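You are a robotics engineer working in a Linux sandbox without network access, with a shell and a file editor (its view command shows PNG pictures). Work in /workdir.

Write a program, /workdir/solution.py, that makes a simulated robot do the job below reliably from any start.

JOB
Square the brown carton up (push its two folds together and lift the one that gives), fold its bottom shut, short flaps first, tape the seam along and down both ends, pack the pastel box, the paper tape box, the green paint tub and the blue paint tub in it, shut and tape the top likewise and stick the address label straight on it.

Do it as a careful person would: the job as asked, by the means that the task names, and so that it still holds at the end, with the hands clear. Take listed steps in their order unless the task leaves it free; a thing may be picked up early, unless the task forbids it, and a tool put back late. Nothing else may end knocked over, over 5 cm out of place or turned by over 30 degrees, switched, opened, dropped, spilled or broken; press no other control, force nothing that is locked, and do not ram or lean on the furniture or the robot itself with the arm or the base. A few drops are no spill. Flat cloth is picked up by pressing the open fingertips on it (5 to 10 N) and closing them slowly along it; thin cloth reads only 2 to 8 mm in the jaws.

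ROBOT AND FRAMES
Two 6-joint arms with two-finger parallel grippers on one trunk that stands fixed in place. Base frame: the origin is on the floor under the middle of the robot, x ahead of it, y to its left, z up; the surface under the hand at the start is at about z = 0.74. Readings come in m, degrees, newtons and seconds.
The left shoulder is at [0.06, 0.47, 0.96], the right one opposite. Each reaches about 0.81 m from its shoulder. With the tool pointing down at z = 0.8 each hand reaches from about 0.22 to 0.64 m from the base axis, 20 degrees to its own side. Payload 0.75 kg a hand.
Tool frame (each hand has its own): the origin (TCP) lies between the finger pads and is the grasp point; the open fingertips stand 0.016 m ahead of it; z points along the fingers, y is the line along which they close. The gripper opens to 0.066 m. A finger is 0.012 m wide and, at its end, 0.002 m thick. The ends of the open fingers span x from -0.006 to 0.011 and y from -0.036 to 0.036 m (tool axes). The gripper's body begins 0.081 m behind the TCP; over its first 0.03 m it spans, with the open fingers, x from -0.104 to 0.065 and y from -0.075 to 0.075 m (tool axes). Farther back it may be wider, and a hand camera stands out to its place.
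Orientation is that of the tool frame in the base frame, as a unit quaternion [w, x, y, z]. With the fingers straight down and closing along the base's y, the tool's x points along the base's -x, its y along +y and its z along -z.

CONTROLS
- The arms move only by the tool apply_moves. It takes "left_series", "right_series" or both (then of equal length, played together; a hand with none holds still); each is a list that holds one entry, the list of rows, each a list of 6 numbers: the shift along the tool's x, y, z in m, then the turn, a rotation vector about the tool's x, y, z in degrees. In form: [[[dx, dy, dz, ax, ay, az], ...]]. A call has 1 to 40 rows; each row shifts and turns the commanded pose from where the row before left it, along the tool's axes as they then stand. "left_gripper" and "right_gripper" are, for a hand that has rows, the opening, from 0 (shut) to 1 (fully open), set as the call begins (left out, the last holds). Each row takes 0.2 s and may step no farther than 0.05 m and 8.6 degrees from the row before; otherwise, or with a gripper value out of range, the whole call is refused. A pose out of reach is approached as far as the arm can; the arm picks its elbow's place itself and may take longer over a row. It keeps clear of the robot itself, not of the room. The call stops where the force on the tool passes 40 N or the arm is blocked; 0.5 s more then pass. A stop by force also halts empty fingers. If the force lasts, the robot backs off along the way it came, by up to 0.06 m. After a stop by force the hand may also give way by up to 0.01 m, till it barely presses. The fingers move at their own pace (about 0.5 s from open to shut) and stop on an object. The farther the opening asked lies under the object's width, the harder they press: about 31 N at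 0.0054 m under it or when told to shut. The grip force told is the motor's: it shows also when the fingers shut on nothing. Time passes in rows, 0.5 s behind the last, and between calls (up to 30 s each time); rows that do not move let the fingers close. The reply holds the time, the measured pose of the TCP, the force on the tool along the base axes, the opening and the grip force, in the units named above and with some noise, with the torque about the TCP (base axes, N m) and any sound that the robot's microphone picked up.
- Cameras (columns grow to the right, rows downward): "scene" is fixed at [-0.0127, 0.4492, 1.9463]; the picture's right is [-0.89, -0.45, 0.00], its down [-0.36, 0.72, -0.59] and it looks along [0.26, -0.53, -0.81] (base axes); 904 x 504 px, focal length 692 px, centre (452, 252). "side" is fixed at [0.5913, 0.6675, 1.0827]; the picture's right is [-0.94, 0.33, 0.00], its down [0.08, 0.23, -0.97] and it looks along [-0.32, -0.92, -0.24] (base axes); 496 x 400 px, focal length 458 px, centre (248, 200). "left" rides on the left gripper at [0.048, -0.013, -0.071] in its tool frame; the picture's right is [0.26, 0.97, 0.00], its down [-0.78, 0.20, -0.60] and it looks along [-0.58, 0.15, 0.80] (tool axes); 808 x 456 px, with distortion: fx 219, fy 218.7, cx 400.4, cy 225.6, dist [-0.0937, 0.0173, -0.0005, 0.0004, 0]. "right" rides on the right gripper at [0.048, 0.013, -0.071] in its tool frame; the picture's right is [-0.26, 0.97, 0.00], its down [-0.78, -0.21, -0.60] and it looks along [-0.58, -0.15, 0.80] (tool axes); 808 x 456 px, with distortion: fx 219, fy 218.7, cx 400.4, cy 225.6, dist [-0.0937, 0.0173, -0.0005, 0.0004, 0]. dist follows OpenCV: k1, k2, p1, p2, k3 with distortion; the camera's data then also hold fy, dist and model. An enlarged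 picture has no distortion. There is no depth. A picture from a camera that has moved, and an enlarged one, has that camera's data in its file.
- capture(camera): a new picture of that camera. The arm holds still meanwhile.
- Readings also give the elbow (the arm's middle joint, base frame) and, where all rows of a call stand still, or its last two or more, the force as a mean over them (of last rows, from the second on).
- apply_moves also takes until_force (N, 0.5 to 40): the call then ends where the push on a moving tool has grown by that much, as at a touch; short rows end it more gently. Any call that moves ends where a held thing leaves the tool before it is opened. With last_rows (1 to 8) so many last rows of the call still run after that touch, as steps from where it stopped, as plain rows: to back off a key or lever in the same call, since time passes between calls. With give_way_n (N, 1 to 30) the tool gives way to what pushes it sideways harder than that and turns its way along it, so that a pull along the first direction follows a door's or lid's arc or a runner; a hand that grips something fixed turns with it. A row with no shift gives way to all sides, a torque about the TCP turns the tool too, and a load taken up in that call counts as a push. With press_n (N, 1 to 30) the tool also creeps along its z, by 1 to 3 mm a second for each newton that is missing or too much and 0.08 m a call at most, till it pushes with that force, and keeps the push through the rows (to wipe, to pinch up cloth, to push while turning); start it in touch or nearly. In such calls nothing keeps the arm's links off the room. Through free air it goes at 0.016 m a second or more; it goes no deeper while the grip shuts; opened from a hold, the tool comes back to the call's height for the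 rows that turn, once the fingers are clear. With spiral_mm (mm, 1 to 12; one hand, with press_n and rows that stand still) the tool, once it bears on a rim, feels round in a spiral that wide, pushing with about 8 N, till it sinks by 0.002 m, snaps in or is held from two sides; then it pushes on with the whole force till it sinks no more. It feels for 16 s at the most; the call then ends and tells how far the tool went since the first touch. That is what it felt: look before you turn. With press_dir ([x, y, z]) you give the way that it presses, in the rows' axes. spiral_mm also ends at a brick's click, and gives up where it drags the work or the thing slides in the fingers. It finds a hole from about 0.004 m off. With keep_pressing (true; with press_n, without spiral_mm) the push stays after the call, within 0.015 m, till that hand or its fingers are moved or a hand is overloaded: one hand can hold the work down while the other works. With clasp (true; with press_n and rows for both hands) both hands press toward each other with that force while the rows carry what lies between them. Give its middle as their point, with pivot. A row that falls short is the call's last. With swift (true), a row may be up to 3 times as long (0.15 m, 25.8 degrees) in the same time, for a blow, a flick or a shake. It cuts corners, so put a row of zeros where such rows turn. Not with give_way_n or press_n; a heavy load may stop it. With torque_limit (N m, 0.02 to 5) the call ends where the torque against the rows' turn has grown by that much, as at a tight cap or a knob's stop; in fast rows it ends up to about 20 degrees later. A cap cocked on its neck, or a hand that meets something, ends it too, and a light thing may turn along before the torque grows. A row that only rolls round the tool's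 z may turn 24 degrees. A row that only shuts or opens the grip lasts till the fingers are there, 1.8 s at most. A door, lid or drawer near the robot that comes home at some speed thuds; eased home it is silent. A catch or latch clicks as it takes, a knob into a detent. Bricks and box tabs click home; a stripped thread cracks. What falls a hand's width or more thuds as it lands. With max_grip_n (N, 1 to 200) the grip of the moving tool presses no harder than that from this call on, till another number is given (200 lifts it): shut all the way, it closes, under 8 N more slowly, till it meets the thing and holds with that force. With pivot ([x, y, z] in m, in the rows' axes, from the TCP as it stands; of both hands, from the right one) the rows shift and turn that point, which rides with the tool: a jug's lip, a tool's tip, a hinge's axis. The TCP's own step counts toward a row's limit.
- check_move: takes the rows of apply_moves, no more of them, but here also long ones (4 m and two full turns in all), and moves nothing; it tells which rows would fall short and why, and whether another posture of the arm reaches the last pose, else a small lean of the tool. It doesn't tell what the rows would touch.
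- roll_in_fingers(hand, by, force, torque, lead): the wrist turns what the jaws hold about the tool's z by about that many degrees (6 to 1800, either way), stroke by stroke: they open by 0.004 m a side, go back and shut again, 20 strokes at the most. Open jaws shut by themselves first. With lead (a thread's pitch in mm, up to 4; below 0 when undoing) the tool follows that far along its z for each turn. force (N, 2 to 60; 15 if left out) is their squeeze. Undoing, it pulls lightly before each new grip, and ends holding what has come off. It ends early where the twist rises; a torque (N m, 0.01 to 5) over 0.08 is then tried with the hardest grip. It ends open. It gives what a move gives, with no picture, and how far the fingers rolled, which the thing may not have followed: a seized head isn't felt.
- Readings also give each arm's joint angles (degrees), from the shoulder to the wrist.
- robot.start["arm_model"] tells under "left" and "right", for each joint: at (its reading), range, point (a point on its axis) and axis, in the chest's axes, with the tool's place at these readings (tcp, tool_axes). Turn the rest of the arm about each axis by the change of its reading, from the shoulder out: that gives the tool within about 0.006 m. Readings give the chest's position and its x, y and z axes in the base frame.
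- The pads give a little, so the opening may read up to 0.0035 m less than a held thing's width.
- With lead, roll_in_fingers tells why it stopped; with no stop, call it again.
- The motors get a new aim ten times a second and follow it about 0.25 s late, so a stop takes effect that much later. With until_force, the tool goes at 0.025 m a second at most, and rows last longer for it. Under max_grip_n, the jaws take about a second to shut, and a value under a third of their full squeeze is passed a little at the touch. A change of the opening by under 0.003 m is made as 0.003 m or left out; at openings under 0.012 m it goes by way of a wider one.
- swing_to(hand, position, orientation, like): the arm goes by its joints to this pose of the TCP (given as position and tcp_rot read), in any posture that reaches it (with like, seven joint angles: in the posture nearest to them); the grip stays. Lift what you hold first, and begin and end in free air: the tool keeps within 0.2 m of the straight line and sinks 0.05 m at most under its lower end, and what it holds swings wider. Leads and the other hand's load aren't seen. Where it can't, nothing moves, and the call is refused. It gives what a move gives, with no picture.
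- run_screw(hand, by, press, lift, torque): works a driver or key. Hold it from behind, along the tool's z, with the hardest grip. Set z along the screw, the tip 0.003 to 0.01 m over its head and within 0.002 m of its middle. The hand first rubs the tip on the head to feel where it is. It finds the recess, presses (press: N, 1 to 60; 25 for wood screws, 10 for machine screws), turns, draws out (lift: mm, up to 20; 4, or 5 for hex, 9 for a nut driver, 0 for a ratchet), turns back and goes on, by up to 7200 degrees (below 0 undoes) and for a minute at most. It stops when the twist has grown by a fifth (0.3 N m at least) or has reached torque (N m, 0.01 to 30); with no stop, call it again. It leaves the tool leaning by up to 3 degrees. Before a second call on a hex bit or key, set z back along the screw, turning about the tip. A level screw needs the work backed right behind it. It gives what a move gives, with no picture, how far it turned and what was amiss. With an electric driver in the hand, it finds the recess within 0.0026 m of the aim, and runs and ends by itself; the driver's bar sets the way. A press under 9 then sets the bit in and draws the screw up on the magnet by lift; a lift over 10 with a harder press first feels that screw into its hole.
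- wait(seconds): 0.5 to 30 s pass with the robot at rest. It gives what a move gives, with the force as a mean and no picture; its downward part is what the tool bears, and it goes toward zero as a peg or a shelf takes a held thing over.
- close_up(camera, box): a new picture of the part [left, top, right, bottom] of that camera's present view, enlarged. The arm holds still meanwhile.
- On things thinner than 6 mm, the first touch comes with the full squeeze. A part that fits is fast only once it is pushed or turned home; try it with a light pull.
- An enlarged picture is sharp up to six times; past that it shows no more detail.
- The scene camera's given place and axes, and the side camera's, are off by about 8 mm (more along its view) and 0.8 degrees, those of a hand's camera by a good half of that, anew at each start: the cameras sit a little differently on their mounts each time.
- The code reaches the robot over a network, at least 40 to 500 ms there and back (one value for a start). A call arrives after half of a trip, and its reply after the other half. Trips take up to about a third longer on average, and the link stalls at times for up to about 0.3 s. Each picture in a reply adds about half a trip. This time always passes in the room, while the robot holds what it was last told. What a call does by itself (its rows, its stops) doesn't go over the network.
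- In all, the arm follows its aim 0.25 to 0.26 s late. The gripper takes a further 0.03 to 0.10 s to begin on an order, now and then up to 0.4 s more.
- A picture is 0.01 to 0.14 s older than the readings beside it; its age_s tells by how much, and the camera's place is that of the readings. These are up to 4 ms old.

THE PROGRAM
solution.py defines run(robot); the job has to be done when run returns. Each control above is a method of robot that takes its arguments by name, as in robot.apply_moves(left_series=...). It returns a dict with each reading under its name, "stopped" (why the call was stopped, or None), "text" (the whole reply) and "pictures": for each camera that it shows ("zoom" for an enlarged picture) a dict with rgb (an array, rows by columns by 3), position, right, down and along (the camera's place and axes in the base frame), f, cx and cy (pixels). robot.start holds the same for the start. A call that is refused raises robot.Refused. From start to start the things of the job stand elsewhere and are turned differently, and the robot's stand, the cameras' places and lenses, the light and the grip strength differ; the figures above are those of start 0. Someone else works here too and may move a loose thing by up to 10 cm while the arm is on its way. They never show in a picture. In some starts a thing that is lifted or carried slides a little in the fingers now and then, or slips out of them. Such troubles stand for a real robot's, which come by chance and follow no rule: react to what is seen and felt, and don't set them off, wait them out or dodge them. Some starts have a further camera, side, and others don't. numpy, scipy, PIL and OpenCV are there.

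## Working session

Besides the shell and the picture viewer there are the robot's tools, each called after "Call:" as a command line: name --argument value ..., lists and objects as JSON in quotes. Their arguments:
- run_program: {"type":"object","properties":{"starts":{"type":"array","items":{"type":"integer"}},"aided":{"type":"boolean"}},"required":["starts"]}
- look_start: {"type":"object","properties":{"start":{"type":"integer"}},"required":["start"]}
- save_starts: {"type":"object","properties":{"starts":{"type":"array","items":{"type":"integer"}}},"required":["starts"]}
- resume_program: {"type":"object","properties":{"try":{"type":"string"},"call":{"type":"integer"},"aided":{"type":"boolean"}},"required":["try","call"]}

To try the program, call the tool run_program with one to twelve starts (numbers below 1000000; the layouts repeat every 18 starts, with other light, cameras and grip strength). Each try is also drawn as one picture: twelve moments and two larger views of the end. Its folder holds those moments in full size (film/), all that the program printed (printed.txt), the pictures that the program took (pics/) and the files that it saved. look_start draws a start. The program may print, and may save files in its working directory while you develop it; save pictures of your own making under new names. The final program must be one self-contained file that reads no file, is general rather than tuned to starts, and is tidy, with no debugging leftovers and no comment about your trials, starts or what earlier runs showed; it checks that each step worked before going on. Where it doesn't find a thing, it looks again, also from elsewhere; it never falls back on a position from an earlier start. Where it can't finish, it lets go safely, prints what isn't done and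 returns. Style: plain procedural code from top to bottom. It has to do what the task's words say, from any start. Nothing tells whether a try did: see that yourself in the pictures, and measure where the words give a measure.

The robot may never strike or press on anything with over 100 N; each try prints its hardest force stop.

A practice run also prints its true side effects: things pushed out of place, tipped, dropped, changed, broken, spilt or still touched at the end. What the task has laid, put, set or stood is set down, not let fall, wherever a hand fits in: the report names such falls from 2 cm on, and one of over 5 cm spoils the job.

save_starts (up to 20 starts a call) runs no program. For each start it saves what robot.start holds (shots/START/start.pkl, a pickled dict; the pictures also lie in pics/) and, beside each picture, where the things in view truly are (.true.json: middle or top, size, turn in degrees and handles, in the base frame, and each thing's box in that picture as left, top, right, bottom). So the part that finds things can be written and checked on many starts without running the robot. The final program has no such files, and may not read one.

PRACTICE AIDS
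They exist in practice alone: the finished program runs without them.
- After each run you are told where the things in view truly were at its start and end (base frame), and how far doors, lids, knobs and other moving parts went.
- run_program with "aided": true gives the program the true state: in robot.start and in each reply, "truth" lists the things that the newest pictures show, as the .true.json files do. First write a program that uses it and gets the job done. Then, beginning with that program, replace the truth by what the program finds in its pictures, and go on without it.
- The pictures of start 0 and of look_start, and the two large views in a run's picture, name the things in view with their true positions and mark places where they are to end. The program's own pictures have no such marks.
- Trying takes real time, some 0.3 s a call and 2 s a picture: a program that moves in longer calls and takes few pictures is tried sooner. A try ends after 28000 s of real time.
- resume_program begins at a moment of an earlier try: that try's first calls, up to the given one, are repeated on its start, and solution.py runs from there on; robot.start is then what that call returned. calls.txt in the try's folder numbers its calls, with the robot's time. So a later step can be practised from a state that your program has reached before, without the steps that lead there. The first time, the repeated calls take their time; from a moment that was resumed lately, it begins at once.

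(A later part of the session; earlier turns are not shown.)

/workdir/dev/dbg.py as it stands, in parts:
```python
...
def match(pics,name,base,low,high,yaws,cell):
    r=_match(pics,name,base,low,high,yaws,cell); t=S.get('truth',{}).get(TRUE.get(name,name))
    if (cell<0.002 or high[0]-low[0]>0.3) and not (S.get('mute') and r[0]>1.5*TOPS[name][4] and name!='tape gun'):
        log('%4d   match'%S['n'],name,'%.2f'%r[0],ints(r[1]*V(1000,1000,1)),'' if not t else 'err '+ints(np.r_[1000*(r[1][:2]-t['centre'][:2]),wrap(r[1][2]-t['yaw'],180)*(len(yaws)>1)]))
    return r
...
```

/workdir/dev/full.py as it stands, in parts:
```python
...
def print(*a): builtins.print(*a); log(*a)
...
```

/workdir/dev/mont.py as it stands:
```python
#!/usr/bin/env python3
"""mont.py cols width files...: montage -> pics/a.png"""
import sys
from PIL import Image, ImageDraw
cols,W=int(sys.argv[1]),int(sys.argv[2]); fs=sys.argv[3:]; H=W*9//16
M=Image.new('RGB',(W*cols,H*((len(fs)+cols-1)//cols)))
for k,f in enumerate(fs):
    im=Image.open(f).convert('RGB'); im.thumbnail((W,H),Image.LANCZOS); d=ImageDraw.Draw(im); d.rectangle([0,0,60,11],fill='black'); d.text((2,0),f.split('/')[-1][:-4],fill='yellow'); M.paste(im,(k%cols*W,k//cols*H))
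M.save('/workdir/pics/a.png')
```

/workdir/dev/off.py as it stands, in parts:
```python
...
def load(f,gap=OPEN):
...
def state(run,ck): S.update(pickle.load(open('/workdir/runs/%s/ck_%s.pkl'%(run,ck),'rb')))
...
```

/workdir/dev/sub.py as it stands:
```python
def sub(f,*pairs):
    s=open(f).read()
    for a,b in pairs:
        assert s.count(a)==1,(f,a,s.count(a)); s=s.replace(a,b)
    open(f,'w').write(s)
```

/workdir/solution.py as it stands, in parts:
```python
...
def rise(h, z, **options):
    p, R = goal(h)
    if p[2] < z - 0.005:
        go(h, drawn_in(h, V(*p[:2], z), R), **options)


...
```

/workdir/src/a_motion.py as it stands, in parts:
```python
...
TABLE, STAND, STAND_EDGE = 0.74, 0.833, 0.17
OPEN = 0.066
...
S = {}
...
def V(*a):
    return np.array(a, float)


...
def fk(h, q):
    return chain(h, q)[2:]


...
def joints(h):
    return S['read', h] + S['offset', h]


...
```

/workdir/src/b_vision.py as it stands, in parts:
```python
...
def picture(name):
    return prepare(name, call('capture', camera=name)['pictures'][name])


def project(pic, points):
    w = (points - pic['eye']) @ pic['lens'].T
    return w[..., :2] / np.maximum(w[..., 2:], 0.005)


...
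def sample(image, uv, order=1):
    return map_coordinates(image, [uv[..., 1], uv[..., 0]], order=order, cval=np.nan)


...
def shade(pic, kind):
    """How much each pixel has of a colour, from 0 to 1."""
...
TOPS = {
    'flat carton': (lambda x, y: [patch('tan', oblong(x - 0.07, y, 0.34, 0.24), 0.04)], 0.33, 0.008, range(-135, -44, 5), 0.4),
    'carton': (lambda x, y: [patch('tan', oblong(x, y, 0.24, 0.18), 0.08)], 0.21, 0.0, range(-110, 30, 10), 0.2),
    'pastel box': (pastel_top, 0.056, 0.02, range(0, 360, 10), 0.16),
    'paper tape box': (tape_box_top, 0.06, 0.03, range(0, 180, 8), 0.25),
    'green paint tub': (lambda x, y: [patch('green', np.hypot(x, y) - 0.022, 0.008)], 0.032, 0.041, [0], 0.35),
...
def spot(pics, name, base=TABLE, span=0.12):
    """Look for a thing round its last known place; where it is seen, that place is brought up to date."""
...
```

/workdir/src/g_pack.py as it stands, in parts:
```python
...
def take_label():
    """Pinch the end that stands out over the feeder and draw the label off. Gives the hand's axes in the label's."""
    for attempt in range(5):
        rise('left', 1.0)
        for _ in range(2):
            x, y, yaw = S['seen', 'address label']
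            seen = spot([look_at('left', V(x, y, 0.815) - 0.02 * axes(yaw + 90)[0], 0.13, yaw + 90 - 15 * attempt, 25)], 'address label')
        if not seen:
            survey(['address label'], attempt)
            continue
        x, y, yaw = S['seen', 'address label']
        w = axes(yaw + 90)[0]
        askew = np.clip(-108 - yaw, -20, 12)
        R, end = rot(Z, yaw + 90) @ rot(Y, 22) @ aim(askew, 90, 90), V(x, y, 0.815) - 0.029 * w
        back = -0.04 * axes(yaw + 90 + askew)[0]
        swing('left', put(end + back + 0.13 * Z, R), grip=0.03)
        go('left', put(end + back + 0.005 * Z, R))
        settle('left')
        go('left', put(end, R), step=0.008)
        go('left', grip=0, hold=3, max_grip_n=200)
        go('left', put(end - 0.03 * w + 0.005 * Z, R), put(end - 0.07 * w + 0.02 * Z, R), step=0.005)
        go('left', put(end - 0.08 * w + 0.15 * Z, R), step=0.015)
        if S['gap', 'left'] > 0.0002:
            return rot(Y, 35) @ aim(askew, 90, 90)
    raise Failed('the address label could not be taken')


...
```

```bash
cd /workdir && cat src/e_carton.py src/f_tape.py
```

```text
# ------------------------------------------------------ the standing carton

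ON_FLAPS, ON_BOTTOM = 0.861, 0.7923
LID = 0.0523
LOW = V(0.010, 0, 0.016)
# Where the carton is worked on (x, y, yaw), bottom up and top up.
WORK = {ON_FLAPS: V(0.31, -0.12, -15), ON_BOTTOM: V(0.342, -0.13, -27)}


def frame():
    """The standing carton's middle, its yaw, and its axes along and across the seam."""
    x, y, yaw = S['seen', 'carton']
    return (V(x, y, S['level']), yaw) + axes(yaw)


def standing(short, x, y, yaw, shear, right, left):
    low = (0 if S['level'] == ON_FLAPS else 90,) * 4
    return posed(carton(shear, low, (right, short, left, short)), V(x, y, S['level']), rot(Z, yaw))


def see_carton(short, long, hands=HANDS):
    """Look at the standing carton, whose upper flaps should be at these angles. Gives the long flaps' true angles."""
    for attempt in range(4):
        pics = look_round(frame()[0], attempt, hands)
        at, guesses = S['seen', 'carton'], [(short, long)]
        if attempt:
            at = match(pics, 'carton', S['level'], at[:2] - 0.13, at[:2] + 0.13, at[2] + np.arange(-30, 31, 10), 0.006)[1]
            guesses += [(0, min(long, 0)), (95, min(long, 0)), (95, 52)]
        fits = [fit(pics, lambda x: standing(a, *x), [*at, 90, b, b], [0.02, 0.02, 10, 5, 12, 12], 'tan', (30, 18, 10, 5, 3))
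                for a, b in guesses]
        x, share = max(fits, key=lambda found: found[1])
        if share > (0.52 if attempt < 2 else 0.45):
            S['seen', 'carton'] = x[:3]
            return x[4:]
    return None


def find_carton(short, long, hands=HANDS):
    found = see_carton(short, long, hands)
    if found is None:
        raise Failed('the carton was not made out')
    return found


def clasp(pose, start, end, lift):
    """Squeeze the carton between the open hands, lift it, turn it and set it down: pose(hand, point, share done, gap)."""
    inward = lambda h, done: pose(h, start, done, 0)[0] - pose(h, start, done, 1)[0]
    for h in HANDS:
        swing(h, pose(h, start + 0.13 * Z, 0, 0.04), grip=OPEN)
    move({h: [pose(h, start, 0, gap) for gap in (0.035, 0.022)] for h in HANDS})
    settle(*HANDS)
    gap = 0.003
    move(both(pose, start, 0, gap), step=0.004)
    for force in (4, 6, 8):
        for h in HANDS:
            S['push', h] = force * inward(h, 0.5)
        move(both(pose, start, 0, gap), hold=1)
        gap -= np.mean([lag(h) @ inward(h, 0) for h in HANDS])
    first, last = V(*start[:2], lift), V(*end[:2], lift)
    S['taken'] = both(goal)
    move(both(pose, first, 0, gap), step=0.006)
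    move({h: [pose(h, first + (last - first) * t, t, gap) for t in np.linspace(0, 1, 19)] for h in HANDS}, turn=5.1)
    move(both(pose, end + 0.025 * Z, 1, gap), step=0.012)
    move(both(pose, end - 0.001 * Z, 1, gap), step=0.004)
    S['push', 'left'], S['push', 'right'], S['taken'] = 0 * Z, 0 * Z, {}
    move({h: [pose(h, end + up * Z, 1, gap) for up, gap in ((0, 0.02), (0.04, 0.045), (0.17, 0.045))] for h in HANDS}, step=0.015)


def stand_up():
    """Turn the lying carton onto its top flaps, by its short walls."""
    def pose(h, point, done, gap):
        R = rot(u, -90 * done) @ aim(yaw + 90 - 90 * SIDE[h], 90, -90 * SIDE[h])
        return put(point - SIDE[h] * (0.1036 + gap) * u, R)

    for attempt in range(3):
        c, yaw, shear = S['tube']
        u, v = axes(yaw)
        last = V(0.315, -0.14, ON_FLAPS + 0.012)
        clasp(pose, c + 0.09 * Z + 0.09 / np.tan(np.radians(shear)) * u - 0.012 * v, last, 0.92)
        S['level'], S['seen', 'carton'], S['long'] = ON_FLAPS, V(*(last - 0.0164 * v)[:2], yaw), 0
        if see_carton(0, 0) is not None:
            return
        S['tube'] = find_lying([80, 50])
    raise Failed('the carton did not stand')


def fold_short():
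    """Push the short flaps in, and pinch each to its wall for a while, so that it springs back no farther than level."""
    c, yaw, u, v = frame()

    def pose(h, inside, up):
        R = aim(yaw + 90 - 90 * SIDE[h], 17, -90 * SIDE[h])
        inner = TIP + OPEN / 2 * Y * np.sign(R[2, 1])
        return put(c - SIDE[h] * (0.1018 - inside) * u + (0.047 + up) * Z, R, inner)

    arc = [(r * cs(angle)[1] - 0.002 * cs(angle)[0], r * cs(angle)[0]) for angle, r in ((-15, 0.055), (0, 0.055), (25, 0.052), (50, 0.046), (75, 0.041))]
    for h in HANDS:
        swing(h, pose(h, -0.03, 0.1), grip=OPEN)
    move(both(pose, *arc[0]))
    settle(*HANDS)
    move({h: [pose(h, *at) for at in arc + [(0.04, 0), (0.0375, -0.021)]] for h in HANDS}, step=0.007)
    S['push', 'left'] = S['push', 'right'] = -4 * Z
    for gap in (0.04, 0.026, 0.018, 0.0125):
        set_jaws(gap, max_grip_n=200)
    wait(20)
    S['push', 'left'] = S['push', 'right'] = 0 * Z
    set_jaws(OPEN)
    move({h: [pose(h, 0.04, 0.03), pose(h, 0.02, 0.11)] for h in HANDS}, step=0.012)


def bring_carton(short, long):
    """Draw the carton by a long flap to where both arms can work on it."""
    target = WORK[S['level']]
    for attempt in range(3):
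        if np.linalg.norm((S['seen', 'carton'] - target) / V(0.012, 0.015, 5)) < 1:
            return
        pinch = lambda x, y, yaw: (V(x, y, S['level'] + 0.09) - 0.072 * axes(yaw)[1], aim(yaw, 0, 180))
        here = S['seen', 'carton']
        p, R = pinch(*here)
        swing('right', (p + 0.07 * Z, R), grip=0.045)
        settle('right')
        go('right', (p, R), step=0.015)
        go('right', grip=0, hold=2)
        go('right', *[pinch(*(here + (target - here) * t)) for t in np.linspace(0, 1, 9)], step=0.01, turn=3)
        go('right', grip=0.04, hold=1)
        shift('right', 0.08 * Z)
        S['seen', 'carton'] = target
        find_carton(short, long)


def fold_long(start):
    """Push both long flaps shut at once and let the creases set. False if they met the short flaps."""
    c, yaw, u, v = frame()

    def pose(h, angle, out=0.0, up=0.0):
        (co, si), r = cs(angle), 0.055 - 0.012 * np.clip(angle / 90, 0, 1)
        point = c + SIDE[h] * (0.0718 - r * si + 0.002 * co + out) * v + (0.0505 + r * co + 0.002 * si + up) * Z
        return put(point, aim(yaw - 90 * SIDE[h], 56), LOW)

    start = 1.25 * start - 18
    for h in HANDS:
        swing(h, pose(h, start, 0.025, 0.1), grip=OPEN)
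    move(both(pose, start, 0.025))
    settle(*HANDS)
    move({h: [pose(h, angle) for angle in np.linspace(start, 30, 8)] for h in HANDS}, step=0.008)
    free = (lag('left') - lag('right')) @ v < 0.015
    if free:
        move({h: [pose(h, angle) for angle in (45, 60, 75, 90)] for h in HANDS}, step=0.008)
        S['push', 'left'] = S['push', 'right'] = -8 * Z
        move(both(pose, 90))
        wait(20)
        S['push', 'left'] = S['push', 'right'] = 0 * Z
    move({h: [pose(h, 90, 0.01, 0.05), pose(h, 90, 0.06, 0.12)] if free else [pose(h, start, 0.025), pose(h, start, 0.025, 0.1)] for h in HANDS}, step=0.012)
    return free


def fold_shut():
    """Fold the upper flaps, the short ones first. The long ones spring half open again."""
    long = S['long']
    for attempt in range(3):
        fold_short()
        find_carton(95, long)
        if S['level'] == ON_FLAPS:
            bring_carton(95, long)
        free = fold_long(long)
        long = find_carton(95, 52 if free else long)
        if long.min() > 35:
            return
        long = long.min()
    raise Failed('the flaps did not fold')


def flip():
    """Turn the carton end over end, by its long walls. The hands are staggered, to clear the stand and the label."""
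    def pose(h, point, done, gap):
        way = yaw * (1 - done)
        u, v = axes(way)
        R = rot(v, 25 - 180 * done) @ aim(way - 90 * SIDE[h], 82 + 20 * done, 180)
        return put(point + SIDE[h] * ((0.0736 + gap) * v - 0.012 * rot(v, -180 * done) @ u), R)

    end = V(0.312, -0.125, ON_BOTTOM)
    for attempt in range(3):
        c, yaw, _, _ = frame()
        clasp(pose, c - 0.017 * Z, end + 0.017 * Z, 0.945)
        S['level'], S['seen', 'carton'] = ON_BOTTOM, V(*end[:2], 0)
        if see_carton(0, 0) is not None:
            return
        S['level'] = ON_FLAPS
        find_carton(95, 90)
    raise Failed('the carton did not turn over')


def splay():
    """Bend the long top flaps outward, to make room for the hand, and draw the carton to its place by them."""
    def pose(h, at, angle, r=0.058, up=0.0):
        co, si = cs(angle)
        point = V(*at[:2], ON_BOTTOM + 0.0505 + r * co + up) + SIDE[h] * (0.0718 + r * si) * axes(at[2])[1]
        return point, aim(at[2] - 90 * SIDE[h], max(angle, 15), -90 * SIDE[h])

    here, target = S['seen', 'carton'], WORK[ON_BOTTOM]
    for h in HANDS:
        swing(h, pose(h, here, 8, 0.058, 0.07), grip=0.05)
    settle(*HANDS)
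    move(both(pose, here, 8), step=0.01)
    set_jaws(0, max_grip_n=200)
    move({h: [pose(h, here, angle) for angle in np.linspace(15, 82, 8)] for h in HANDS}, step=0.008)
    wait(20)
    move({h: [pose(h, here, angle) for angle in (70, 60, 48)] for h in HANDS}, step=0.01)
    move({h: [pose(h, here + (target - here) * t, 48) for t in np.linspace(0, 1, 7)] for h in HANDS}, step=0.01)
    set_jaws(0.03)
    move({h: [pose(h, target, 48, 0.1), pose(h, target, 48, 0.1, 0.07)] for h in HANDS}, step=0.015)
    S['seen', 'carton'] = target
    S['long'] = find_carton(0, -47).min()
# ------------------------------------------------------------------- taping

# In the gun's own axes: its roller, its nose, the middle of its roll, and where the handle is taken.
ROLLER, NOSE, ROLL, HANDLE = V(0.1415, -0.051, 0), V(0.153, -0.015, -0.029), V(0.037, 0.010, 0), V(-0.055, -0.015, -0.002)
HANDLE_WIDTH = 0.0227
TAIL = 0.05


def gun_way():
    """The gun's yaw, or the nearest that keeps the wrist's last joint off its limit while the gun is taken."""
    x, y, yaw = S['seen', 'tape gun']
    return max(yaw, heading(V(x, y, 0) + rot(Z, yaw) @ HANDLE - shoulder('right')) + 8 - S['offset', 'right'][5])


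def find_gun(attempt):
    """Look for the gun, from afar unless its place is known, and then from above its handle."""
    if attempt or ('seen', 'tape gun') not in S:
        pics = [picture('scene'), look_at('right', V(0.42, -0.5, TABLE), 0.3, 25 * (attempt % 3), 10)]
        S['seen', 'tape gun'] = match(pics, 'tape gun', TABLE, (0.22, -0.72), (0.62, -0.28), TOPS['tape gun'][3], 0.004)[1]
    for _ in range(3):
        x, y, yaw = S['seen', 'tape gun']
        if not spot([look_at('right', V(x, y, TABLE + 0.05) - 0.03 * axes(yaw)[0], 0.2, gun_way() + 4, 10, 180)], 'tape gun'):
            return False
        if np.linalg.norm(S['seen', 'tape gun'][:2] - (x, y)) < 0.03:
            return True
    return False


def see_hang():
    """Where the fingers hold the gun and how far it has swung in them, from the outline of its roll. False if it isn't there."""
    pic, (p, R) = picture('right'), S['at', 'right']

    def model(x):
        G = R @ aim(0, x[3], 180).T
        return posed([drum(ROLL, 0.053, 0.024)], p - G @ x[:3], G)

    x, share = fit([pic], model, [-0.06, -0.015, -0.007, 50], [0.008, 0.003, 0.003, 4], 'tan', (40, 30, 18, 10, 5, 3))
    S['hang'] = V(x[0], HANDLE[1], x[2]), x[3]
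    return share > 0.35 and abs(x[3] - 50) < 10 and abs(x[0] + 0.06) < 0.015


def take_gun():
    """Lift the gun with a light grip, so that it swings till its handle rests against the hand, and then hold it fast."""
    rise('right', 1.0)
    for attempt in range(6):
        if not find_gun(attempt // 2):
            continue
        (x, y, yaw), way = S['seen', 'tape gun'], gun_way()
        p, R = V(x, y, TABLE + 0.029) + rot(Z, yaw) @ HANDLE, aim(way, 10, 180)
        swing('right', (p - 0.05 * R[:, 2], R), grip=0.06)
        settle('right')
        go('right', (p, R), step=0.012)
        if way > yaw:
            shift('right', -(0.026 + 0.0017 * (way - yaw)) * axes(yaw)[1], step=0.005)
            shift('right', 0.008 * axes(yaw)[1])
        elif lag('right')[2] < 0.007:
            S.setdefault('gun home', V(x, y, yaw))
            go('right', grip=0, hold=5, max_grip_n=12)
        if holds('right', HANDLE_WIDTH):
            S['load', 'right'], S['hang'] = 0.35, (HANDLE, 50)
            go('right', *gun_arc(S['seen', 'tape gun'])[::-1], (p + 0.2 * Z, R), step=0.012)
            set_jaws(0, ['right'], max_grip_n=200)
            if holds('right', HANDLE_WIDTH) and see_hang():
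                return
            lay_gun()
        go('right', grip=0.06, hold=2)
        rise('right', 1.0)
    raise Failed('the tape gun could not be taken')


def gun_arc(at):
    """The hand's way down to the table when the gun's nose rests on it."""
    G, arm = rot(Z, at[2]), V(S['hang'][0][0], *HANDLE[1:]) - NOSE
    return [(V(*at[:2], TABLE + 0.029) + G @ (NOSE + rot(Y, angle) @ arm), aim(at[2], 10, 180)) for angle in range(40, -1, -8)]


def lay_gun():
    arc = gun_arc(S['gun home'])
    p, R = arc[0]
    swing('right', (p + 0.08 * Z, R))
    go('right', (p + 0.01 * Z, R), step=0.015)
    go('right', *arc, step=0.012, max_grip_n=15)
    S['load', 'right'], S['seen', 'tape gun'] = 0.0, S['gun home']
    go('right', grip=0.06, hold=2)
    shift('right', -0.1 * R[:, 2])


def gun_pose(along, up, lean, aside=0.0):
    """The hand's pose that has the roller so far along the seam and above the lid, the gun leaning so far from level."""
    c, _, u, v = frame()
    co, si = cs(lean)
    x, y = co * u - si * Z, si * u + co * Z
    G, (held, swung) = np.c_[x, y, np.cross(x, y)], S['hang']
    return c + along * u + aside * v + (LID + up) * Z + G @ (held - ROLLER), G @ aim(0, swung, 180)


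def roll(*way):
    """Take the roller through places (along, up, lean); gives the sounds that were heard."""
    S['heard'] = []
    go('right', *[gun_pose(*at) for at in way], step=0.005, turn=2)
    return S['heard']


def hold_lid(point, R, force):
    """Press the long flaps shut with the left hand."""
    swing('left', put(point + 0.08 * Z, R, LOW), grip=OPEN)
    settle('left')
    go('left', put(point, R, LOW), step=0.008)
    for share in (0.7, 1, 1.25):
        S['push', 'left'] = -share * force * Z
        go('left', hold=3)
        if share >= 1 and lag('left')[2] < 0.002:
            return


def let_lid():
    S['push', 'left'] = 0 * Z
    shift('left', 0.06 * Z, step=0.008)


def lay_tape():
    """Tape up the far end, along the seam and down the near end, and cut. Gives the rips heard on each of the three."""
    c, yaw, u, v = frame()
    top = c + LID * Z
    hold_lid(top - 0.06 * u, aim(yaw, 40), 18)
    swing('right', gun_pose(0.13, 0.06, 100, -0.13))
    go('right', gun_pose(0.135, 0.0, 104, -0.06), gun_pose(0.13, -TAIL, 110), step=0.012)
    settle('right')
    for along in (0.088, 0.082, 0.076):
        far = roll((along + 0.012, -TAIL, 110), (along, -TAIL, 110), (along, -0.025, 110))
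        if 'rip' in far:
            break
    roll((along + 0.002, -0.005, 110), (0.106, 0.012, 108), (0.1, 0.024, 102), (0.088, 0.024, 95), (0.088, 0.012, 92))
    S['push', 'right'] = -5 * Z
    lid = roll((0.06, 0.012, 86), (0.04, 0.012, 82))
    let_lid()
    shift('left', 0.1 * v - 0.02 * u)
    hold_lid(top + 0.056 * v, aim(yaw - 90, 50), 14)
    lid = lid + roll((0, 0.012, 76), (-0.05, 0.012, 66), (-0.095, 0.012, 50), (-0.108, 0.011, 48))
    S['push', 'right'] = 0 * Z
    roll((-0.12, 0.013, 46), (-0.135, 0.01, 42), (-0.135, -0.015, 36), (-0.112, -0.015, 36))
    for along in np.arange(-0.106, -0.08, 0.004):
        near = roll((along, -0.018, 36))
        if 'rip' in near:
            break
    near = near + roll((along + 0.001, -0.03, 36), (along + 0.001, -TAIL, 36))
    for lean in (44, 52, 60):
        if roll((along, -TAIL, lean))[-1:] == ['snap']:
            break
    roll((-0.15, -0.04, lean))
    go('right', gun_pose(-0.15, 0.05, lean), step=0.015)
    let_lid()
    shift('left', 0.08 * v + 0.04 * Z)
    go('right', gun_pose(0, 0.08, 70), gun_pose(0.05, 0.08, 70, -0.12))
    return [sounds.count('rip') for sounds in (far, lid, near)]


def tape_seam():
    S.pop('gun home', None)
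    for attempt in range(3):
        take_gun()
        find_carton(95, 52, ('left',))
        far, lid, near = lay_tape()
        lay_gun()
        if find_carton(95, 90).min() > 70 and far and lid > 5 and near:
            return
    raise Failed('the tape did not take')
```

```bash
cd /workdir && cat dev/full.py dev/mk.py dev/final.py dev/off.py dev/sub.py; ls runs | tail -30; ls runs/087_start38/pics | tail -20
```

```text
traced('see_carton','lay_tape','see_hang','fold_long','find_lying')
def loud(name,bad):
    g=globals()[name]
    def w(*a,**k):
        r=g(*a,**k)
        if bad(r): log('%4d'%S['n'],'!!',name,[x for x in a if isinstance(x,(str,int))],r); tell_of(*[x for x in a if isinstance(x,str) and len(x)>6]) if any(isinstance(x,str) and len(x)>6 for x in a) else 0
        return r
    globals()[name]=w
for _n in('grasp','find','lower_in','find_gun'): loud(_n,lambda r:not r)
_w=wait
def wait(t):
    _w(t)
    if t==20 and S['gap','left']<0.03 and S['gap','left']>0.008: log('       pinch',*['%s g %.1f lag %s'%(h[0],S['gap',h]*1000,ints(lag(h)*1000)) for h in HANDS])
after('fold_short',lambda r:tell('short'))
after('fold_long',lambda r,*a:tell('long'))
after('push_folds',lambda r,*a:tell('pushed'))
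after('lay_tape',lambda r:(tell('taped'),inhand()))
after('lay_gun',lambda r:tell_of('gun'))
after('lower_in',lambda r,n:inbox(n))
after('take_label',lambda r:lab('off'))
after('see_hang',lambda r:overlay('g') if not r else 0)
after('see_carton',lambda r,*a:overlay('c') if S['fit'][1]<0.56 else 0)
def staged(k,f):
    def g():
        if k<S.get('step',0): return
        log('==',k,STEPS[k][0]); f(); S['step']=k+1
        if k>1: tell()
        mark('%d'%(k+1))
        if k in(5,8,11): peek('scene',frame()[0],0.22)
    return g
STEPS=[(n,staged(k,globals()[f.__name__])) for k,(n,f) in enumerate(STEPS)]
_b2=begin
def begin(robot): _b2(robot); S['mute']=True; S.setdefault('taken',{})
def print(*a): builtins.print(*a); log(*a)
_run=run
@guarded
def run(robot):
    _run(robot)
    if 'level' in S: lab('end'); tell_of('paint','pastel','paper')
#!/usr/bin/env python3
"""mk.py exp [run ck]...: solution.py = src/*.py + dev/dbg.py + dev/exp.py; several states may be embedded"""
import sys,pickle,base64,zlib,glob
res={}
for r,ck in zip(sys.argv[2::2],sys.argv[3::2]):
    run=glob.glob('/workdir/runs/%s*'%(r if '_' in r else r.zfill(3)+'_'))[0]
    raw=open(run+'/ck_%s.pkl'%ck,'rb').read(); st=pickle.loads(raw); res[st['t']]=base64.b64encode(zlib.compress(raw)).decode()
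    print('resume try',run.split('/')[-1],'call',st['n'],'t',st['t'])
src='RESUME=%r\n'%res+'\n\n'.join(open(f).read() for f in sorted(glob.glob('/workdir/src/*.py')))+open('/workdir/dev/dbg.py').read()+open('/workdir/dev/%s.py'%sys.argv[1]).read()
compile(src,'s','exec')
open('/workdir/solution.py','w').write(src)
#!/usr/bin/env python3
"""solution.py = src/*.py alone"""
import glob
src='\n\n'.join(open(f).read() for f in sorted(glob.glob('/workdir/src/*.py')))
compile(src,'s','exec'); open('/workdir/solution.py','w').write(src)
print(len(src.split('\n')),'lines; longest',max(map(len,src.split('\n'))))
exec(open('/workdir/dev/kin1.py').read())
import pickle,json,glob
from PIL import Image
def raw(f):
    d=json.load(open(f[:-4]+'.json')); d['rgb']=np.array(Image.open(f).convert('RGB')); return d
def load(f,gap=OPEN):
    d=raw(f); name=f[:-4].split('_')[-1]
    if name in HANDS:
        s=SIDE[name]; M=np.c_[V(0.26*s,0.97,0),V(-0.78,0.205*s,-0.6),V(-0.58,0.15*s,0.8)]; U,_,W=np.linalg.svd(M); M=U@W
        U,_,W=np.linalg.svd(np.c_[d['right'],d['down'],d['along']]@M.T); R=U@W
        p=np.array(d['position'])-R@V(0.048,-0.013*s,-0.071); off=S['offset',name]; S['offset',name]=np.zeros(6)
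        L=LIMITS.copy(); LIMITS[:,0]-=10; LIMITS[:,1]+=10; q=ik(name,p,R)
        LIMITS[:]=L; S['offset',name]=off; S['read',name]=q; S['gap',name]=gap
    return prepare(name,d)
def state(run,ck): S.update(pickle.load(open('/workdir/runs/%s/ck_%s.pkl'%(run,ck),'rb')))
_s=open('/workdir/dev/dbg.py').read(); exec(_s[_s.index('LAST=[]'):_s.index('def traced')])
def sub(f,*pairs):
    s=open(f).read()
    for a,b in pairs:
        assert s.count(a)==1,(f,a,s.count(a)); s=s.replace(a,b)
    open(f,'w').write(s)
076_start11
077_start11
078_start11
079_start11
080_start11
081_start11
082_start11
083_start7
083_start8
084_start7
085_start7
086_start20
086_start21
086_start31
086_start32
087_start36
087_start37
087_start38
087_start39
087_start40
087_start41
087_start42
087_start45
087_start46
087_start48
087_start49
087_start50
088_start46
089_start45
090_start37
683_right.json
683_right.png
684_scene.json
684_scene.png
689_left.json
689_left.png
691_left.json
691_left.png
704_left.json
704_left.png
706_left.json
706_left.png
717_left.json
717_left.png
719_left.json
719_left.png
730_left.json
730_left.png
732_left.json
732_left.png
```

```bash
cd /workdir && ls runs/087_start41/pics | tail -12; ls runs/087_start49/pics | tail -14; python3 dev/mont.py 2 808 runs/087_start38/pics/691_left.png runs/087_start38/pics/704_left.png runs/087_start38/pics/706_left.png runs/087_start38/pics/717_left.png; grep -n "label\|lab " runs/087_start38/log.txt | tail; grep -n "def lab" -A14 dev/dbg.py
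```

```text
584_left.json
584_left.png
586_left.json
586_left.png
595_right.json
595_right.png
596_scene.json
596_scene.png
633_right.json
633_right.png
634_zoom.json
634_zoom.png
580_left.json
580_left.png
592_left.json
592_left.png
594_left.json
594_left.png
606_left.json
606_left.png
608_left.json
608_left.png
621_left.json
621_left.png
623_left.json
623_left.png
145:== 11 stick the label on
146: 651   match address label 0.22 498,191,-158 err -35,26,-16
147: 661   match address label 0.21 626,279,-43 err 177,39,-54
148: 663   match address label 0.19 640,243,-107 err 191,3,62
149: 674   match address label 0.24 520,210,-22 err 71,-30,-33
150:Stopped, as the left arm cannot reach [0.44  0.249 0.951]. Not done: stick the label on.
151: 679   label end 449,240,784 yaw -169.0 tilt 76 [0.74, 0.827] in tool -182,-58,263 on box -85,373,-8 -50 gap 65.40 lag 0,0,-3
134:def lab(tag):
135-    t=S['truth'].get('address label'); p,R=S['at','left']; c,yaw,u,v=frame()
136-    if t: log('%4d   label'%S['n'],tag,ints(V(*t['centre'])*1000),'yaw',t['yaw'],'tilt',t['tilt'],t.get('foot_top_z'),'in tool',ints(R.T@(V(*t['centre'])-p)*1000),'on box',ints(rot(Z,-yaw)@(V(*t['centre'])-c)*1000),'%.0f'%wrap(t['yaw']-yaw+90,180),'gap %.2f'%(S['gap','left']*1000),'lag',ints(lag('left')*1000))
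137-
138-def inbox(name):
139-    c,yaw,u,v=frame(); t=S['truth'].get(name); old=S['seen',name]
140-    if t: log('       in box',name,ints(rot(Z,-yaw)@(V(*t['centre'])-V(*c[:2],TABLE))*1000),'yaw %d'%wrap(t['yaw']-yaw-90,180),'tilt',t['tilt'])
```

View /workdir/pics/a.png

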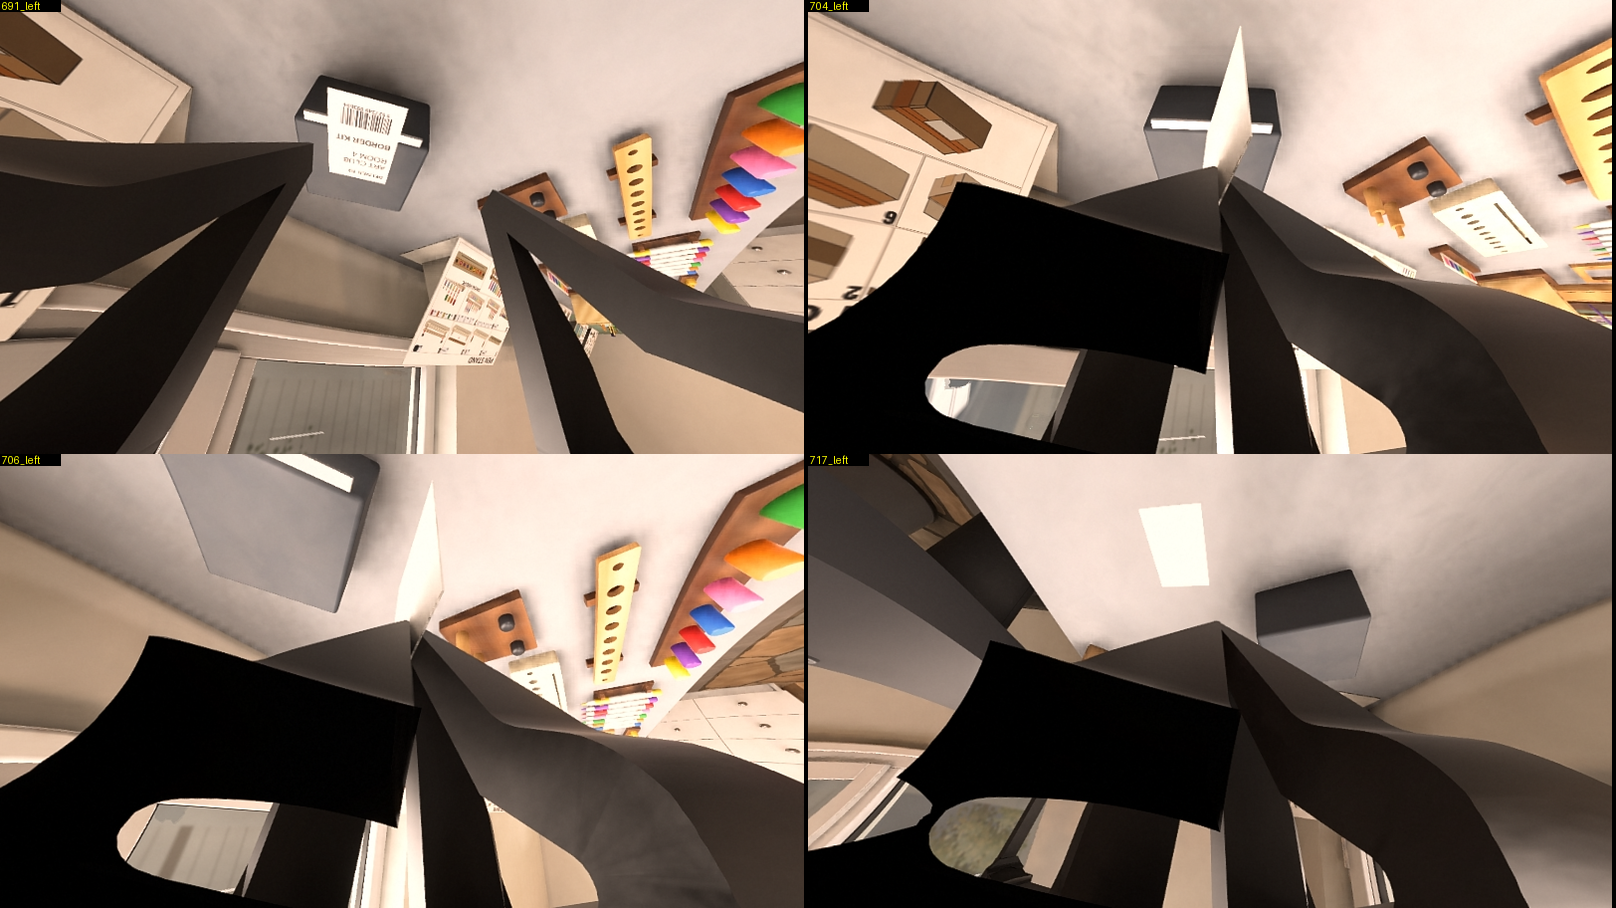

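```bash
cd /workdir && cat dev/kin1.py | head -20; tail -5 runs/087_start38/calls.txt | cut -c1-300; grep -h "label off" runs/08*/log.txt runs/07*/log.txt | cut -c1-200 | tail -20
cat > /tmp/t1.py <<'E'
exec(open('/workdir/dev/off.py').read())
for run,ck,fs in (('087_start38',11,[(691,OPEN),(704,0),(706,0),(717,0)]),('087_start49',11,[(565,OPEN),(578,0),(580,0)])):
    state(run,ck)
    import os
    print(sorted(os.listdir('/workdir/runs/%s/pics'%run))[-24:][::2])
E
python3 /tmp/t1.py
```

```text
import glob
for _f in sorted(glob.glob('/workdir/src/*.py')): exec(compile(open(_f).read(),_f,'exec'))
for _h in HANDS: S['offset',_h],S['trim',_h],S['load',_h],S['mount',_h]=np.zeros(6),np.zeros(6),0.0,np.zeros(6)
for _h in HANDS: S['push',_h]=np.zeros(3)
np.set_printoptions(suppress=True,linewidth=200)
def ints(v): return 'None' if v is None else ','.join('%d'%round(x) for x in v)
675 1825.3 s apply_moves
676 1825.5 s capture
677 1828.2 s apply_moves
678 1830.1 s apply_moves
679 1833.4 s apply_moves
 585   label off 459,61,948 yaw -66.0 tilt 30 [0.926, 0.969] in tool 8,-4,47 on box 30,239,156 49 gap 0.40 lag 0,1,-1
 541   label off 479,136,951 yaw -94.0 tilt 30 [0.93, 0.972] in tool 12,-5,42 on box -7,299,159 25 gap 0.30 lag 0,0,1
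 525   label off 473,89,948 yaw -91.0 tilt 30 [0.927, 0.97] in tool 11,-7,41 on box 13,252,156 28 gap 0.40 lag 1,1,0
['679_scene.json', '682_left.json', '683_right.json', '684_scene.json', '689_left.json', '691_left.json', '704_left.json', '706_left.json', '717_left.json', '719_left.json', '730_left.json', '732_left.json']
['558_right.json', '559_scene.json', '564_left.json', '566_left.json', '578_left.json', '580_left.json', '592_left.json', '594_left.json', '606_left.json', '608_left.json', '621_left.json', '623_left.json']
```

```bash
cd /workdir && cat > /tmp/t1.py <<'E'
exec(open('/workdir/dev/off.py').read())
for run,ck,fs in (('087_start38',11,[(691,OPEN),(704,0),(706,0),(717,0)]),('087_start49',11,[(566,OPEN),(578,0),(580,0),(592,0)]),('087_start41',11,[(586,OPEN)])):
    state(run,ck)
    at=None
    for n,g in fs:
        pic=load('/workdir/runs/%s/pics/%d_left.png'%(run,n),g)
        if at is None: print(spot([pic],'address label')); at=S['seen','address label']
        p,R=fk('left',joints('left'))
        pts=np.array([V(x,y,z) for x in (0.0,0.005,0.01) for y in (-0.002,0,0.002) for z in (0.024,0.028,0.032)])
        l=sample(shade(pic,'light'),project(pic,pts@R.T+p))
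        print(run,n,'feeder %.2f'%match([pic],'address label',TABLE,at[:2]-0.02,at[:2]+0.02,at[2]+np.arange(-6,7,3),0.002)[0],'sliver',np.round(np.percentile(l,[0,25,50,75,100]),2))
E
python3 /tmp/t1.py; python3 dev/mont.py 2 808 runs/087_start49/pics/566_left.png runs/087_start49/pics/578_left.png
```

```text
True
087_start38 691 feeder 0.32 sliver [0.41 0.43 0.44 0.45 0.47]
087_start38 704 feeder 0.13 sliver [0.27 0.29 0.49 0.89 0.89]
087_start38 706 feeder 0.02 sliver [0.33 0.37 0.53 0.89 0.89]
087_start38 717 feeder 0.00 sliver [0.25 0.27 0.55 0.76 0.79]
True
087_start49 566 feeder 0.26 sliver [0.52 0.78 0.89 0.92 0.93]
087_start49 578 feeder 0.12 sliver [0.19 0.42 0.73 0.85 0.9 ]
087_start49 580 feeder 0.03 sliver [0.26 0.43 0.92 0.95 0.95]
087_start49 592 feeder 0.00 sliver [0.21 0.23 0.24 0.3  0.32]
True
087_start41 586 feeder 0.25 sliver [0.51 0.78 0.83 0.88 0.9 ]
```

View /workdir/pics/a.png

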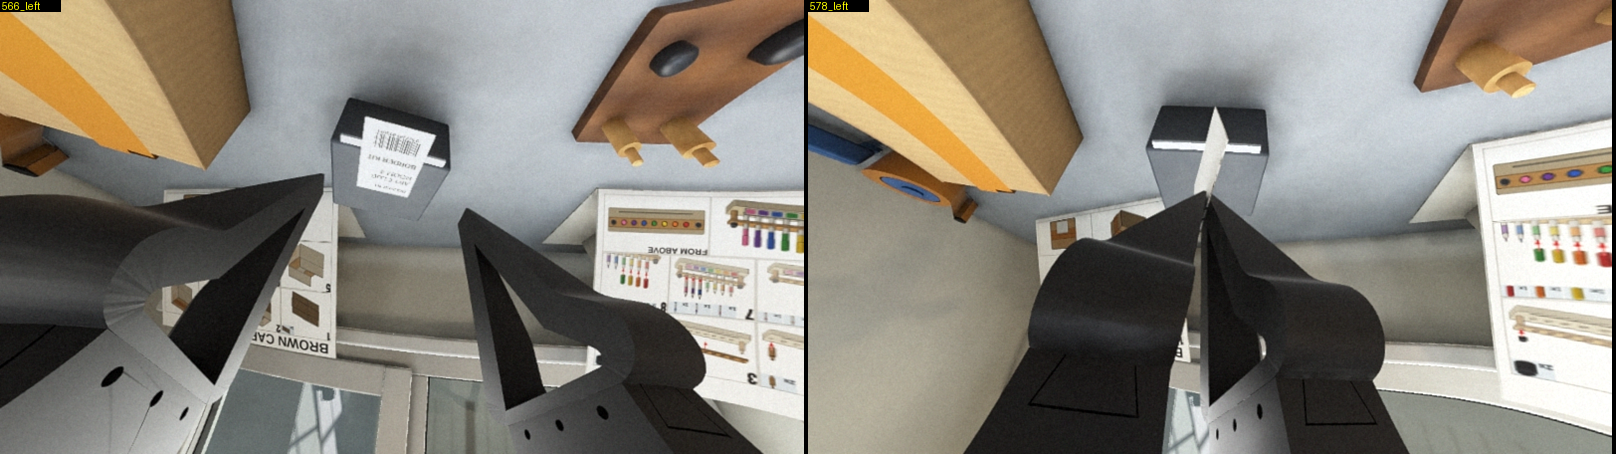

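```bash
cd /workdir && python3 - <<'E'
exec(open('dev/sub.py').read())
sub('src/g_pack.py',("""        if S['gap', 'left'] > 0.0002:
            return""","""        left_over = match([picture('left')], 'address label', TABLE, V(x, y) - 0.03, V(x, y) + 0.03, [yaw], 0.002)[0]
        if left_over < TOPS['address label'][4] or S['gap', 'left'] > 0.0002:
            return"""),
("""        rise('left', 1.0)
        for _ in range(2):""","""        rise('left', 1.0, grip=OPEN)
        for _ in range(2):"""))
E
cut -c1-260 runs/087_start36/log.txt | sed -n '1,200p' | grep -v "match \|spot " | tail -60; sed -n 1,60p dev/dbg.py | cut -c1-260
```

```text
 188 see_carton 0 0 -> [2.03, 1.276]
       B  302,-139,861 yaw -90 tilt 90 lw 91.0 | B l0 r0 f0 b0 | T l0 r0 f? b?
MARK 4 188 t 486
== 4 fold the bottom shut
 197 >> apply_moves stopped in row 1 (left hand): the held thing left the tool; the commanded pose is now the measured o
       pinch l g 13.0 lag 0,2,1 r g 11.5 lag -1,-1,0
       B short 304,-139,861 yaw -90 tilt 90 lw 90.1 | B l98 r100 f0 b0 | T l0 r0 f? b?
 209   fit 0.74 298,-142 -89.6 89.5 -0.7 0.9
 209 see_carton 95 0 -> [-0.651, 0.865]
 220   fit 0.79 312,-123 -16.5 88.1 1.6 -1.1
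 220 see_carton 95 0 -> [1.597, -1.107]
 229 fold_long 0 -> True
       B long 316,-120,861 yaw -16 tilt 90 lw 87.2 | B l98 r100 f50 b51 | T l? r0 f0 b1
 234   fit 0.73 312,-123 -17.0 87.9 51.5 53.9
 234 see_carton 95 52 -> [51.527, 53.94]
       B  316,-120,861 yaw -16 tilt 90 lw 87.2 | B l98 r100 f50 b51 | T l0 r? f0 b?
MARK 5 234 t 626
== 5 tape the bottom
 244   fit 0.71 -60,-15 -0.0 52.2
 244 see_hang -> True
 247   fit 0.70 312,-123 -17.3 88.4 51.6 51.2
 247 see_carton 95 52 -> [51.604, 51.235]
 287 >> apply_moves  heard: snap
 287 lay_tape -> [1, 11, 0]
       B taped 315,-120,861 yaw -16 tilt 90 lw 87.2 | B l98 r100 f90 b91 | T l? r? f? b1
       gun in tool 40,-16,53 tilt 93 [0.973, 1.303]
       T blue tape gun 472,-602,769 yaw 18.0 tilt 0 [0.74, 0.798]
 300   fit 0.50 311,-122 -16.5 87.3 129.9 60.7
 305   fit 0.68 311,-122 -17.7 88.2 86.7 90.0
 305   fit 0.51 311,-122 -18.0 88.1 114.6 38.8
 305   fit 0.58 311,-123 -18.0 88.0 86.1 40.1
 305   fit 0.67 311,-122 -17.8 88.2 67.0 89.5
 305 see_carton 95 90 -> [86.705, 89.975]
 315   fit 0.77 -58,-16 -0.0 51.7
 315 see_hang -> True
 318   fit 0.52 311,-123 -18.0 88.3 60.3 27.3
 321   fit 0.74 311,-123 -18.1 88.5 87.7 116.5
 321   fit 0.49 311,-126 -16.7 88.6 -9.8 0.0
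 321   fit 0.54 311,-125 -17.0 88.3 -6.6 -3.6
 321   fit 0.74 311,-123 -18.1 88.5 87.7 116.5
 321 see_carton 95 52 -> [87.657, 116.507]
 328 >> apply_moves stopped in row 4 (right hand): the held thing left the tool; the commanded pose is now the measured  heard: thud
 362 lay_tape -> [0, 0, 0]
       B taped 314,-116,861 yaw -16 tilt 90 lw 87.2 | B l98 r100 f90 b91 | T l? r0 f? b2
       T blue tape gun 523,-447,767 yaw 171.0 tilt 176 [0.728, 0.807]
 375   fit 0.62 310,-120 -17.4 88.1 82.3 97.2
 375 see_carton 95 90 -> [82.257, 97.202]
 378 !! find_gun [0] False
 380 !! find_gun [0] False
 385 !! find_gun [1] False
 390 !! find_gun [1] False
 395 !! find_gun [2] False
 400 !! find_gun [2] False
Stopped, as the tape gun could not be taken. Not done: tape the bottom; turn the carton over; open its top wide; pack the goods; fold the top shut; tape the top; stick the label on.
 404   label end 504,0,815 yaw -91.0 tilt 0 [0.814, 0.816] in tool -319,-264,235 on box 149,172,-46 16 gap 65.50 lag -2,-1,-1
       T pastel box 22,40,843 yaw 89.0 tilt 0 [0.833, 0.853]
       T paper tape box 105,44,848 yaw 90.0 tilt 0 [0.833, 0.863]
       T green paint tub 26,-69,853 yaw -166.0 tilt 0 [0.833, 0.874]
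       T blue paint tub 105,-68,853 yaw 55.0 tilt 0 [0.833, 0.874]
END call 404 t 1132

# ---- development only
import pickle,base64,zlib,builtins,time
def log(*a):
    with open('log.txt','a') as f: f.write(' '.join(str(x) for x in a)+'\n')
def ints(v): return ','.join('%d'%round(x) for x in v)
_call=call; _begin=begin; _send=send
def call(name,**k):
    r=_call(name,**k); S['n']=S.get('n',0)+1; S['t']=r.get('time_s',S.get('t',0))
    if r.get('truth'):
        S['truth']={t['name']:t for t in r['truth']}
    ex=[l[:110] for l in r['text'].split('\n') if (l.startswith('heard') and not (S.get('mute') and set(l[6:].replace(',',' ').split())<={'rip'})) or 'out of reach' in l or 'would meet' in l]
    if r.get('stopped') or ex: log('%4d >>'%S['n'],name,(r.get('stopped') or '')[:100],*ex)
    return r
def begin(robot):
    if RESUME:
        S.update(pickle.loads(zlib.decompress(base64.b64decode(RESUME[min(RESUME,key=lambda t:abs(t-robot.start.get('time_s',0)))])))); S['robot']=robot
        for h in HANDS: S.setdefault(('push',h),np.zeros(3))
        if ('order','left') in S: return
        old=dict(S); _begin(robot); S.update({k:old[k] for k in old if k in('n','truth','boxyaw') or k[0]=='cam'})
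        S['offset','left']=V(-1.2,-0.2,-0.2,2.6,1.8,-4.2); S['offset','right']=V(-0.9,0.5,-0.3,2.3,0.3,-3.0)
        wait(0.5); relax(*HANDS); return
    _begin(robot)
    S['truth']={t['name']:t for t in robot.start.get('truth',[])}
    for c in ('scene','side'):
        if c in robot.start['pictures']: S['cam',c]={k:v for k,v in robot.start['pictures'][c].items() if k!='rgb'}
def show(tag='',hs=HANDS):
    for h in ([hs] if isinstance(hs,str) else hs):
        log('%4d %s %s %s lag %s F %s g %.1f q %s'%(S['n'],tag,h[0],ints(S['at',h][0]*1000),ints(lag(h)*1000),ints(S['force',h]),S['gap',h]*1000,ints(joints(h))))
def mark(name):
    pickle.dump({k:v for k,v in S.items() if k!='robot'},open('ck_%s.pkl'%name,'wb')); log('MARK',name,S['n'],'t %d'%S.get('t',0))
def _project(pic,P):
    d=np.array(P)-pic['position']; return pic['f']*(d@pic['right'])/(d@pic['along'])+pic['cx'],pic['f']*(d@pic['down'])/(d@pic['along'])+pic['cy']
def peek(cam,P=None,size=0.3):
    if P is None: return call('capture',camera=cam)
    c=S['cam',cam]; u,v=_project(c,P); d=np.linalg.norm(np.array(P)-c['position']); s=c['f']*size/d/2
    H,W=int(c['cy']*2),int(c['cx']*2); sx=s*W/H
    return call('close_up',camera=cam,box=[int(max(0,u-sx)),int(max(0,v-s)),int(min(W,u+sx)),int(min(H,v+s))])
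def now(n): return S['truth'].get('brown carton '+n,{}).get('now')
def true_shear():
    for n in ('left wall','right wall'):
        if now(n) is not None: return now(n)
    return 180-now('back wall') if now('back wall') is not None else -1
def true_box():
    T=S['truth']; g=lambda n:V(*T['brown carton'+n]['centre']) if 'brown carton'+n in T else None
    yaw=T['brown carton']['yaw'] if 'brown carton' in T else S.get('boxyaw',0); S['boxyaw']=yaw
    l,r,f,b=g(' left wall'),g(' right wall'),g(''),g(' back wall')
    if l is not None and r is not None: return (l+r)/2,heading(r-l)
    if f is not None and b is not None: return (f+b)/2,yaw
    return None,yaw
def tell(tag=''):
    if not S.get('truth'): return
    c,yaw=true_box(); T=S['truth']; o=[]
    for e,m in (('bottom','B'),('top','T')):
        o.append(m+' '+' '.join('%s%s'%(s[0],'?' if now(s+' '+e+' flap') is None else '%d'%round(now(s+' '+e+' flap'))) for s in ('left','right','front','back')))
    log('       B',tag,'?' if c is None else ints(c*1000),'yaw %.0f'%yaw,'tilt',T.get('brown carton',{}).get('tilt'),'lw %.1f'%true_shear(),'|',' | '.join(o))
def tell_of(*keys):
    for n,t in S.get('truth',{}).items():
        if any(k in n for k in keys) and 'centre' in t: log('       T',n,ints(V(*t['centre'])*1000),'yaw',t.get('yaw'),'tilt',t.get('tilt'),t.get('foot_top_z'))
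TRUE={'tape gun':'blue tape gun','flat carton':'brown carton'}
```

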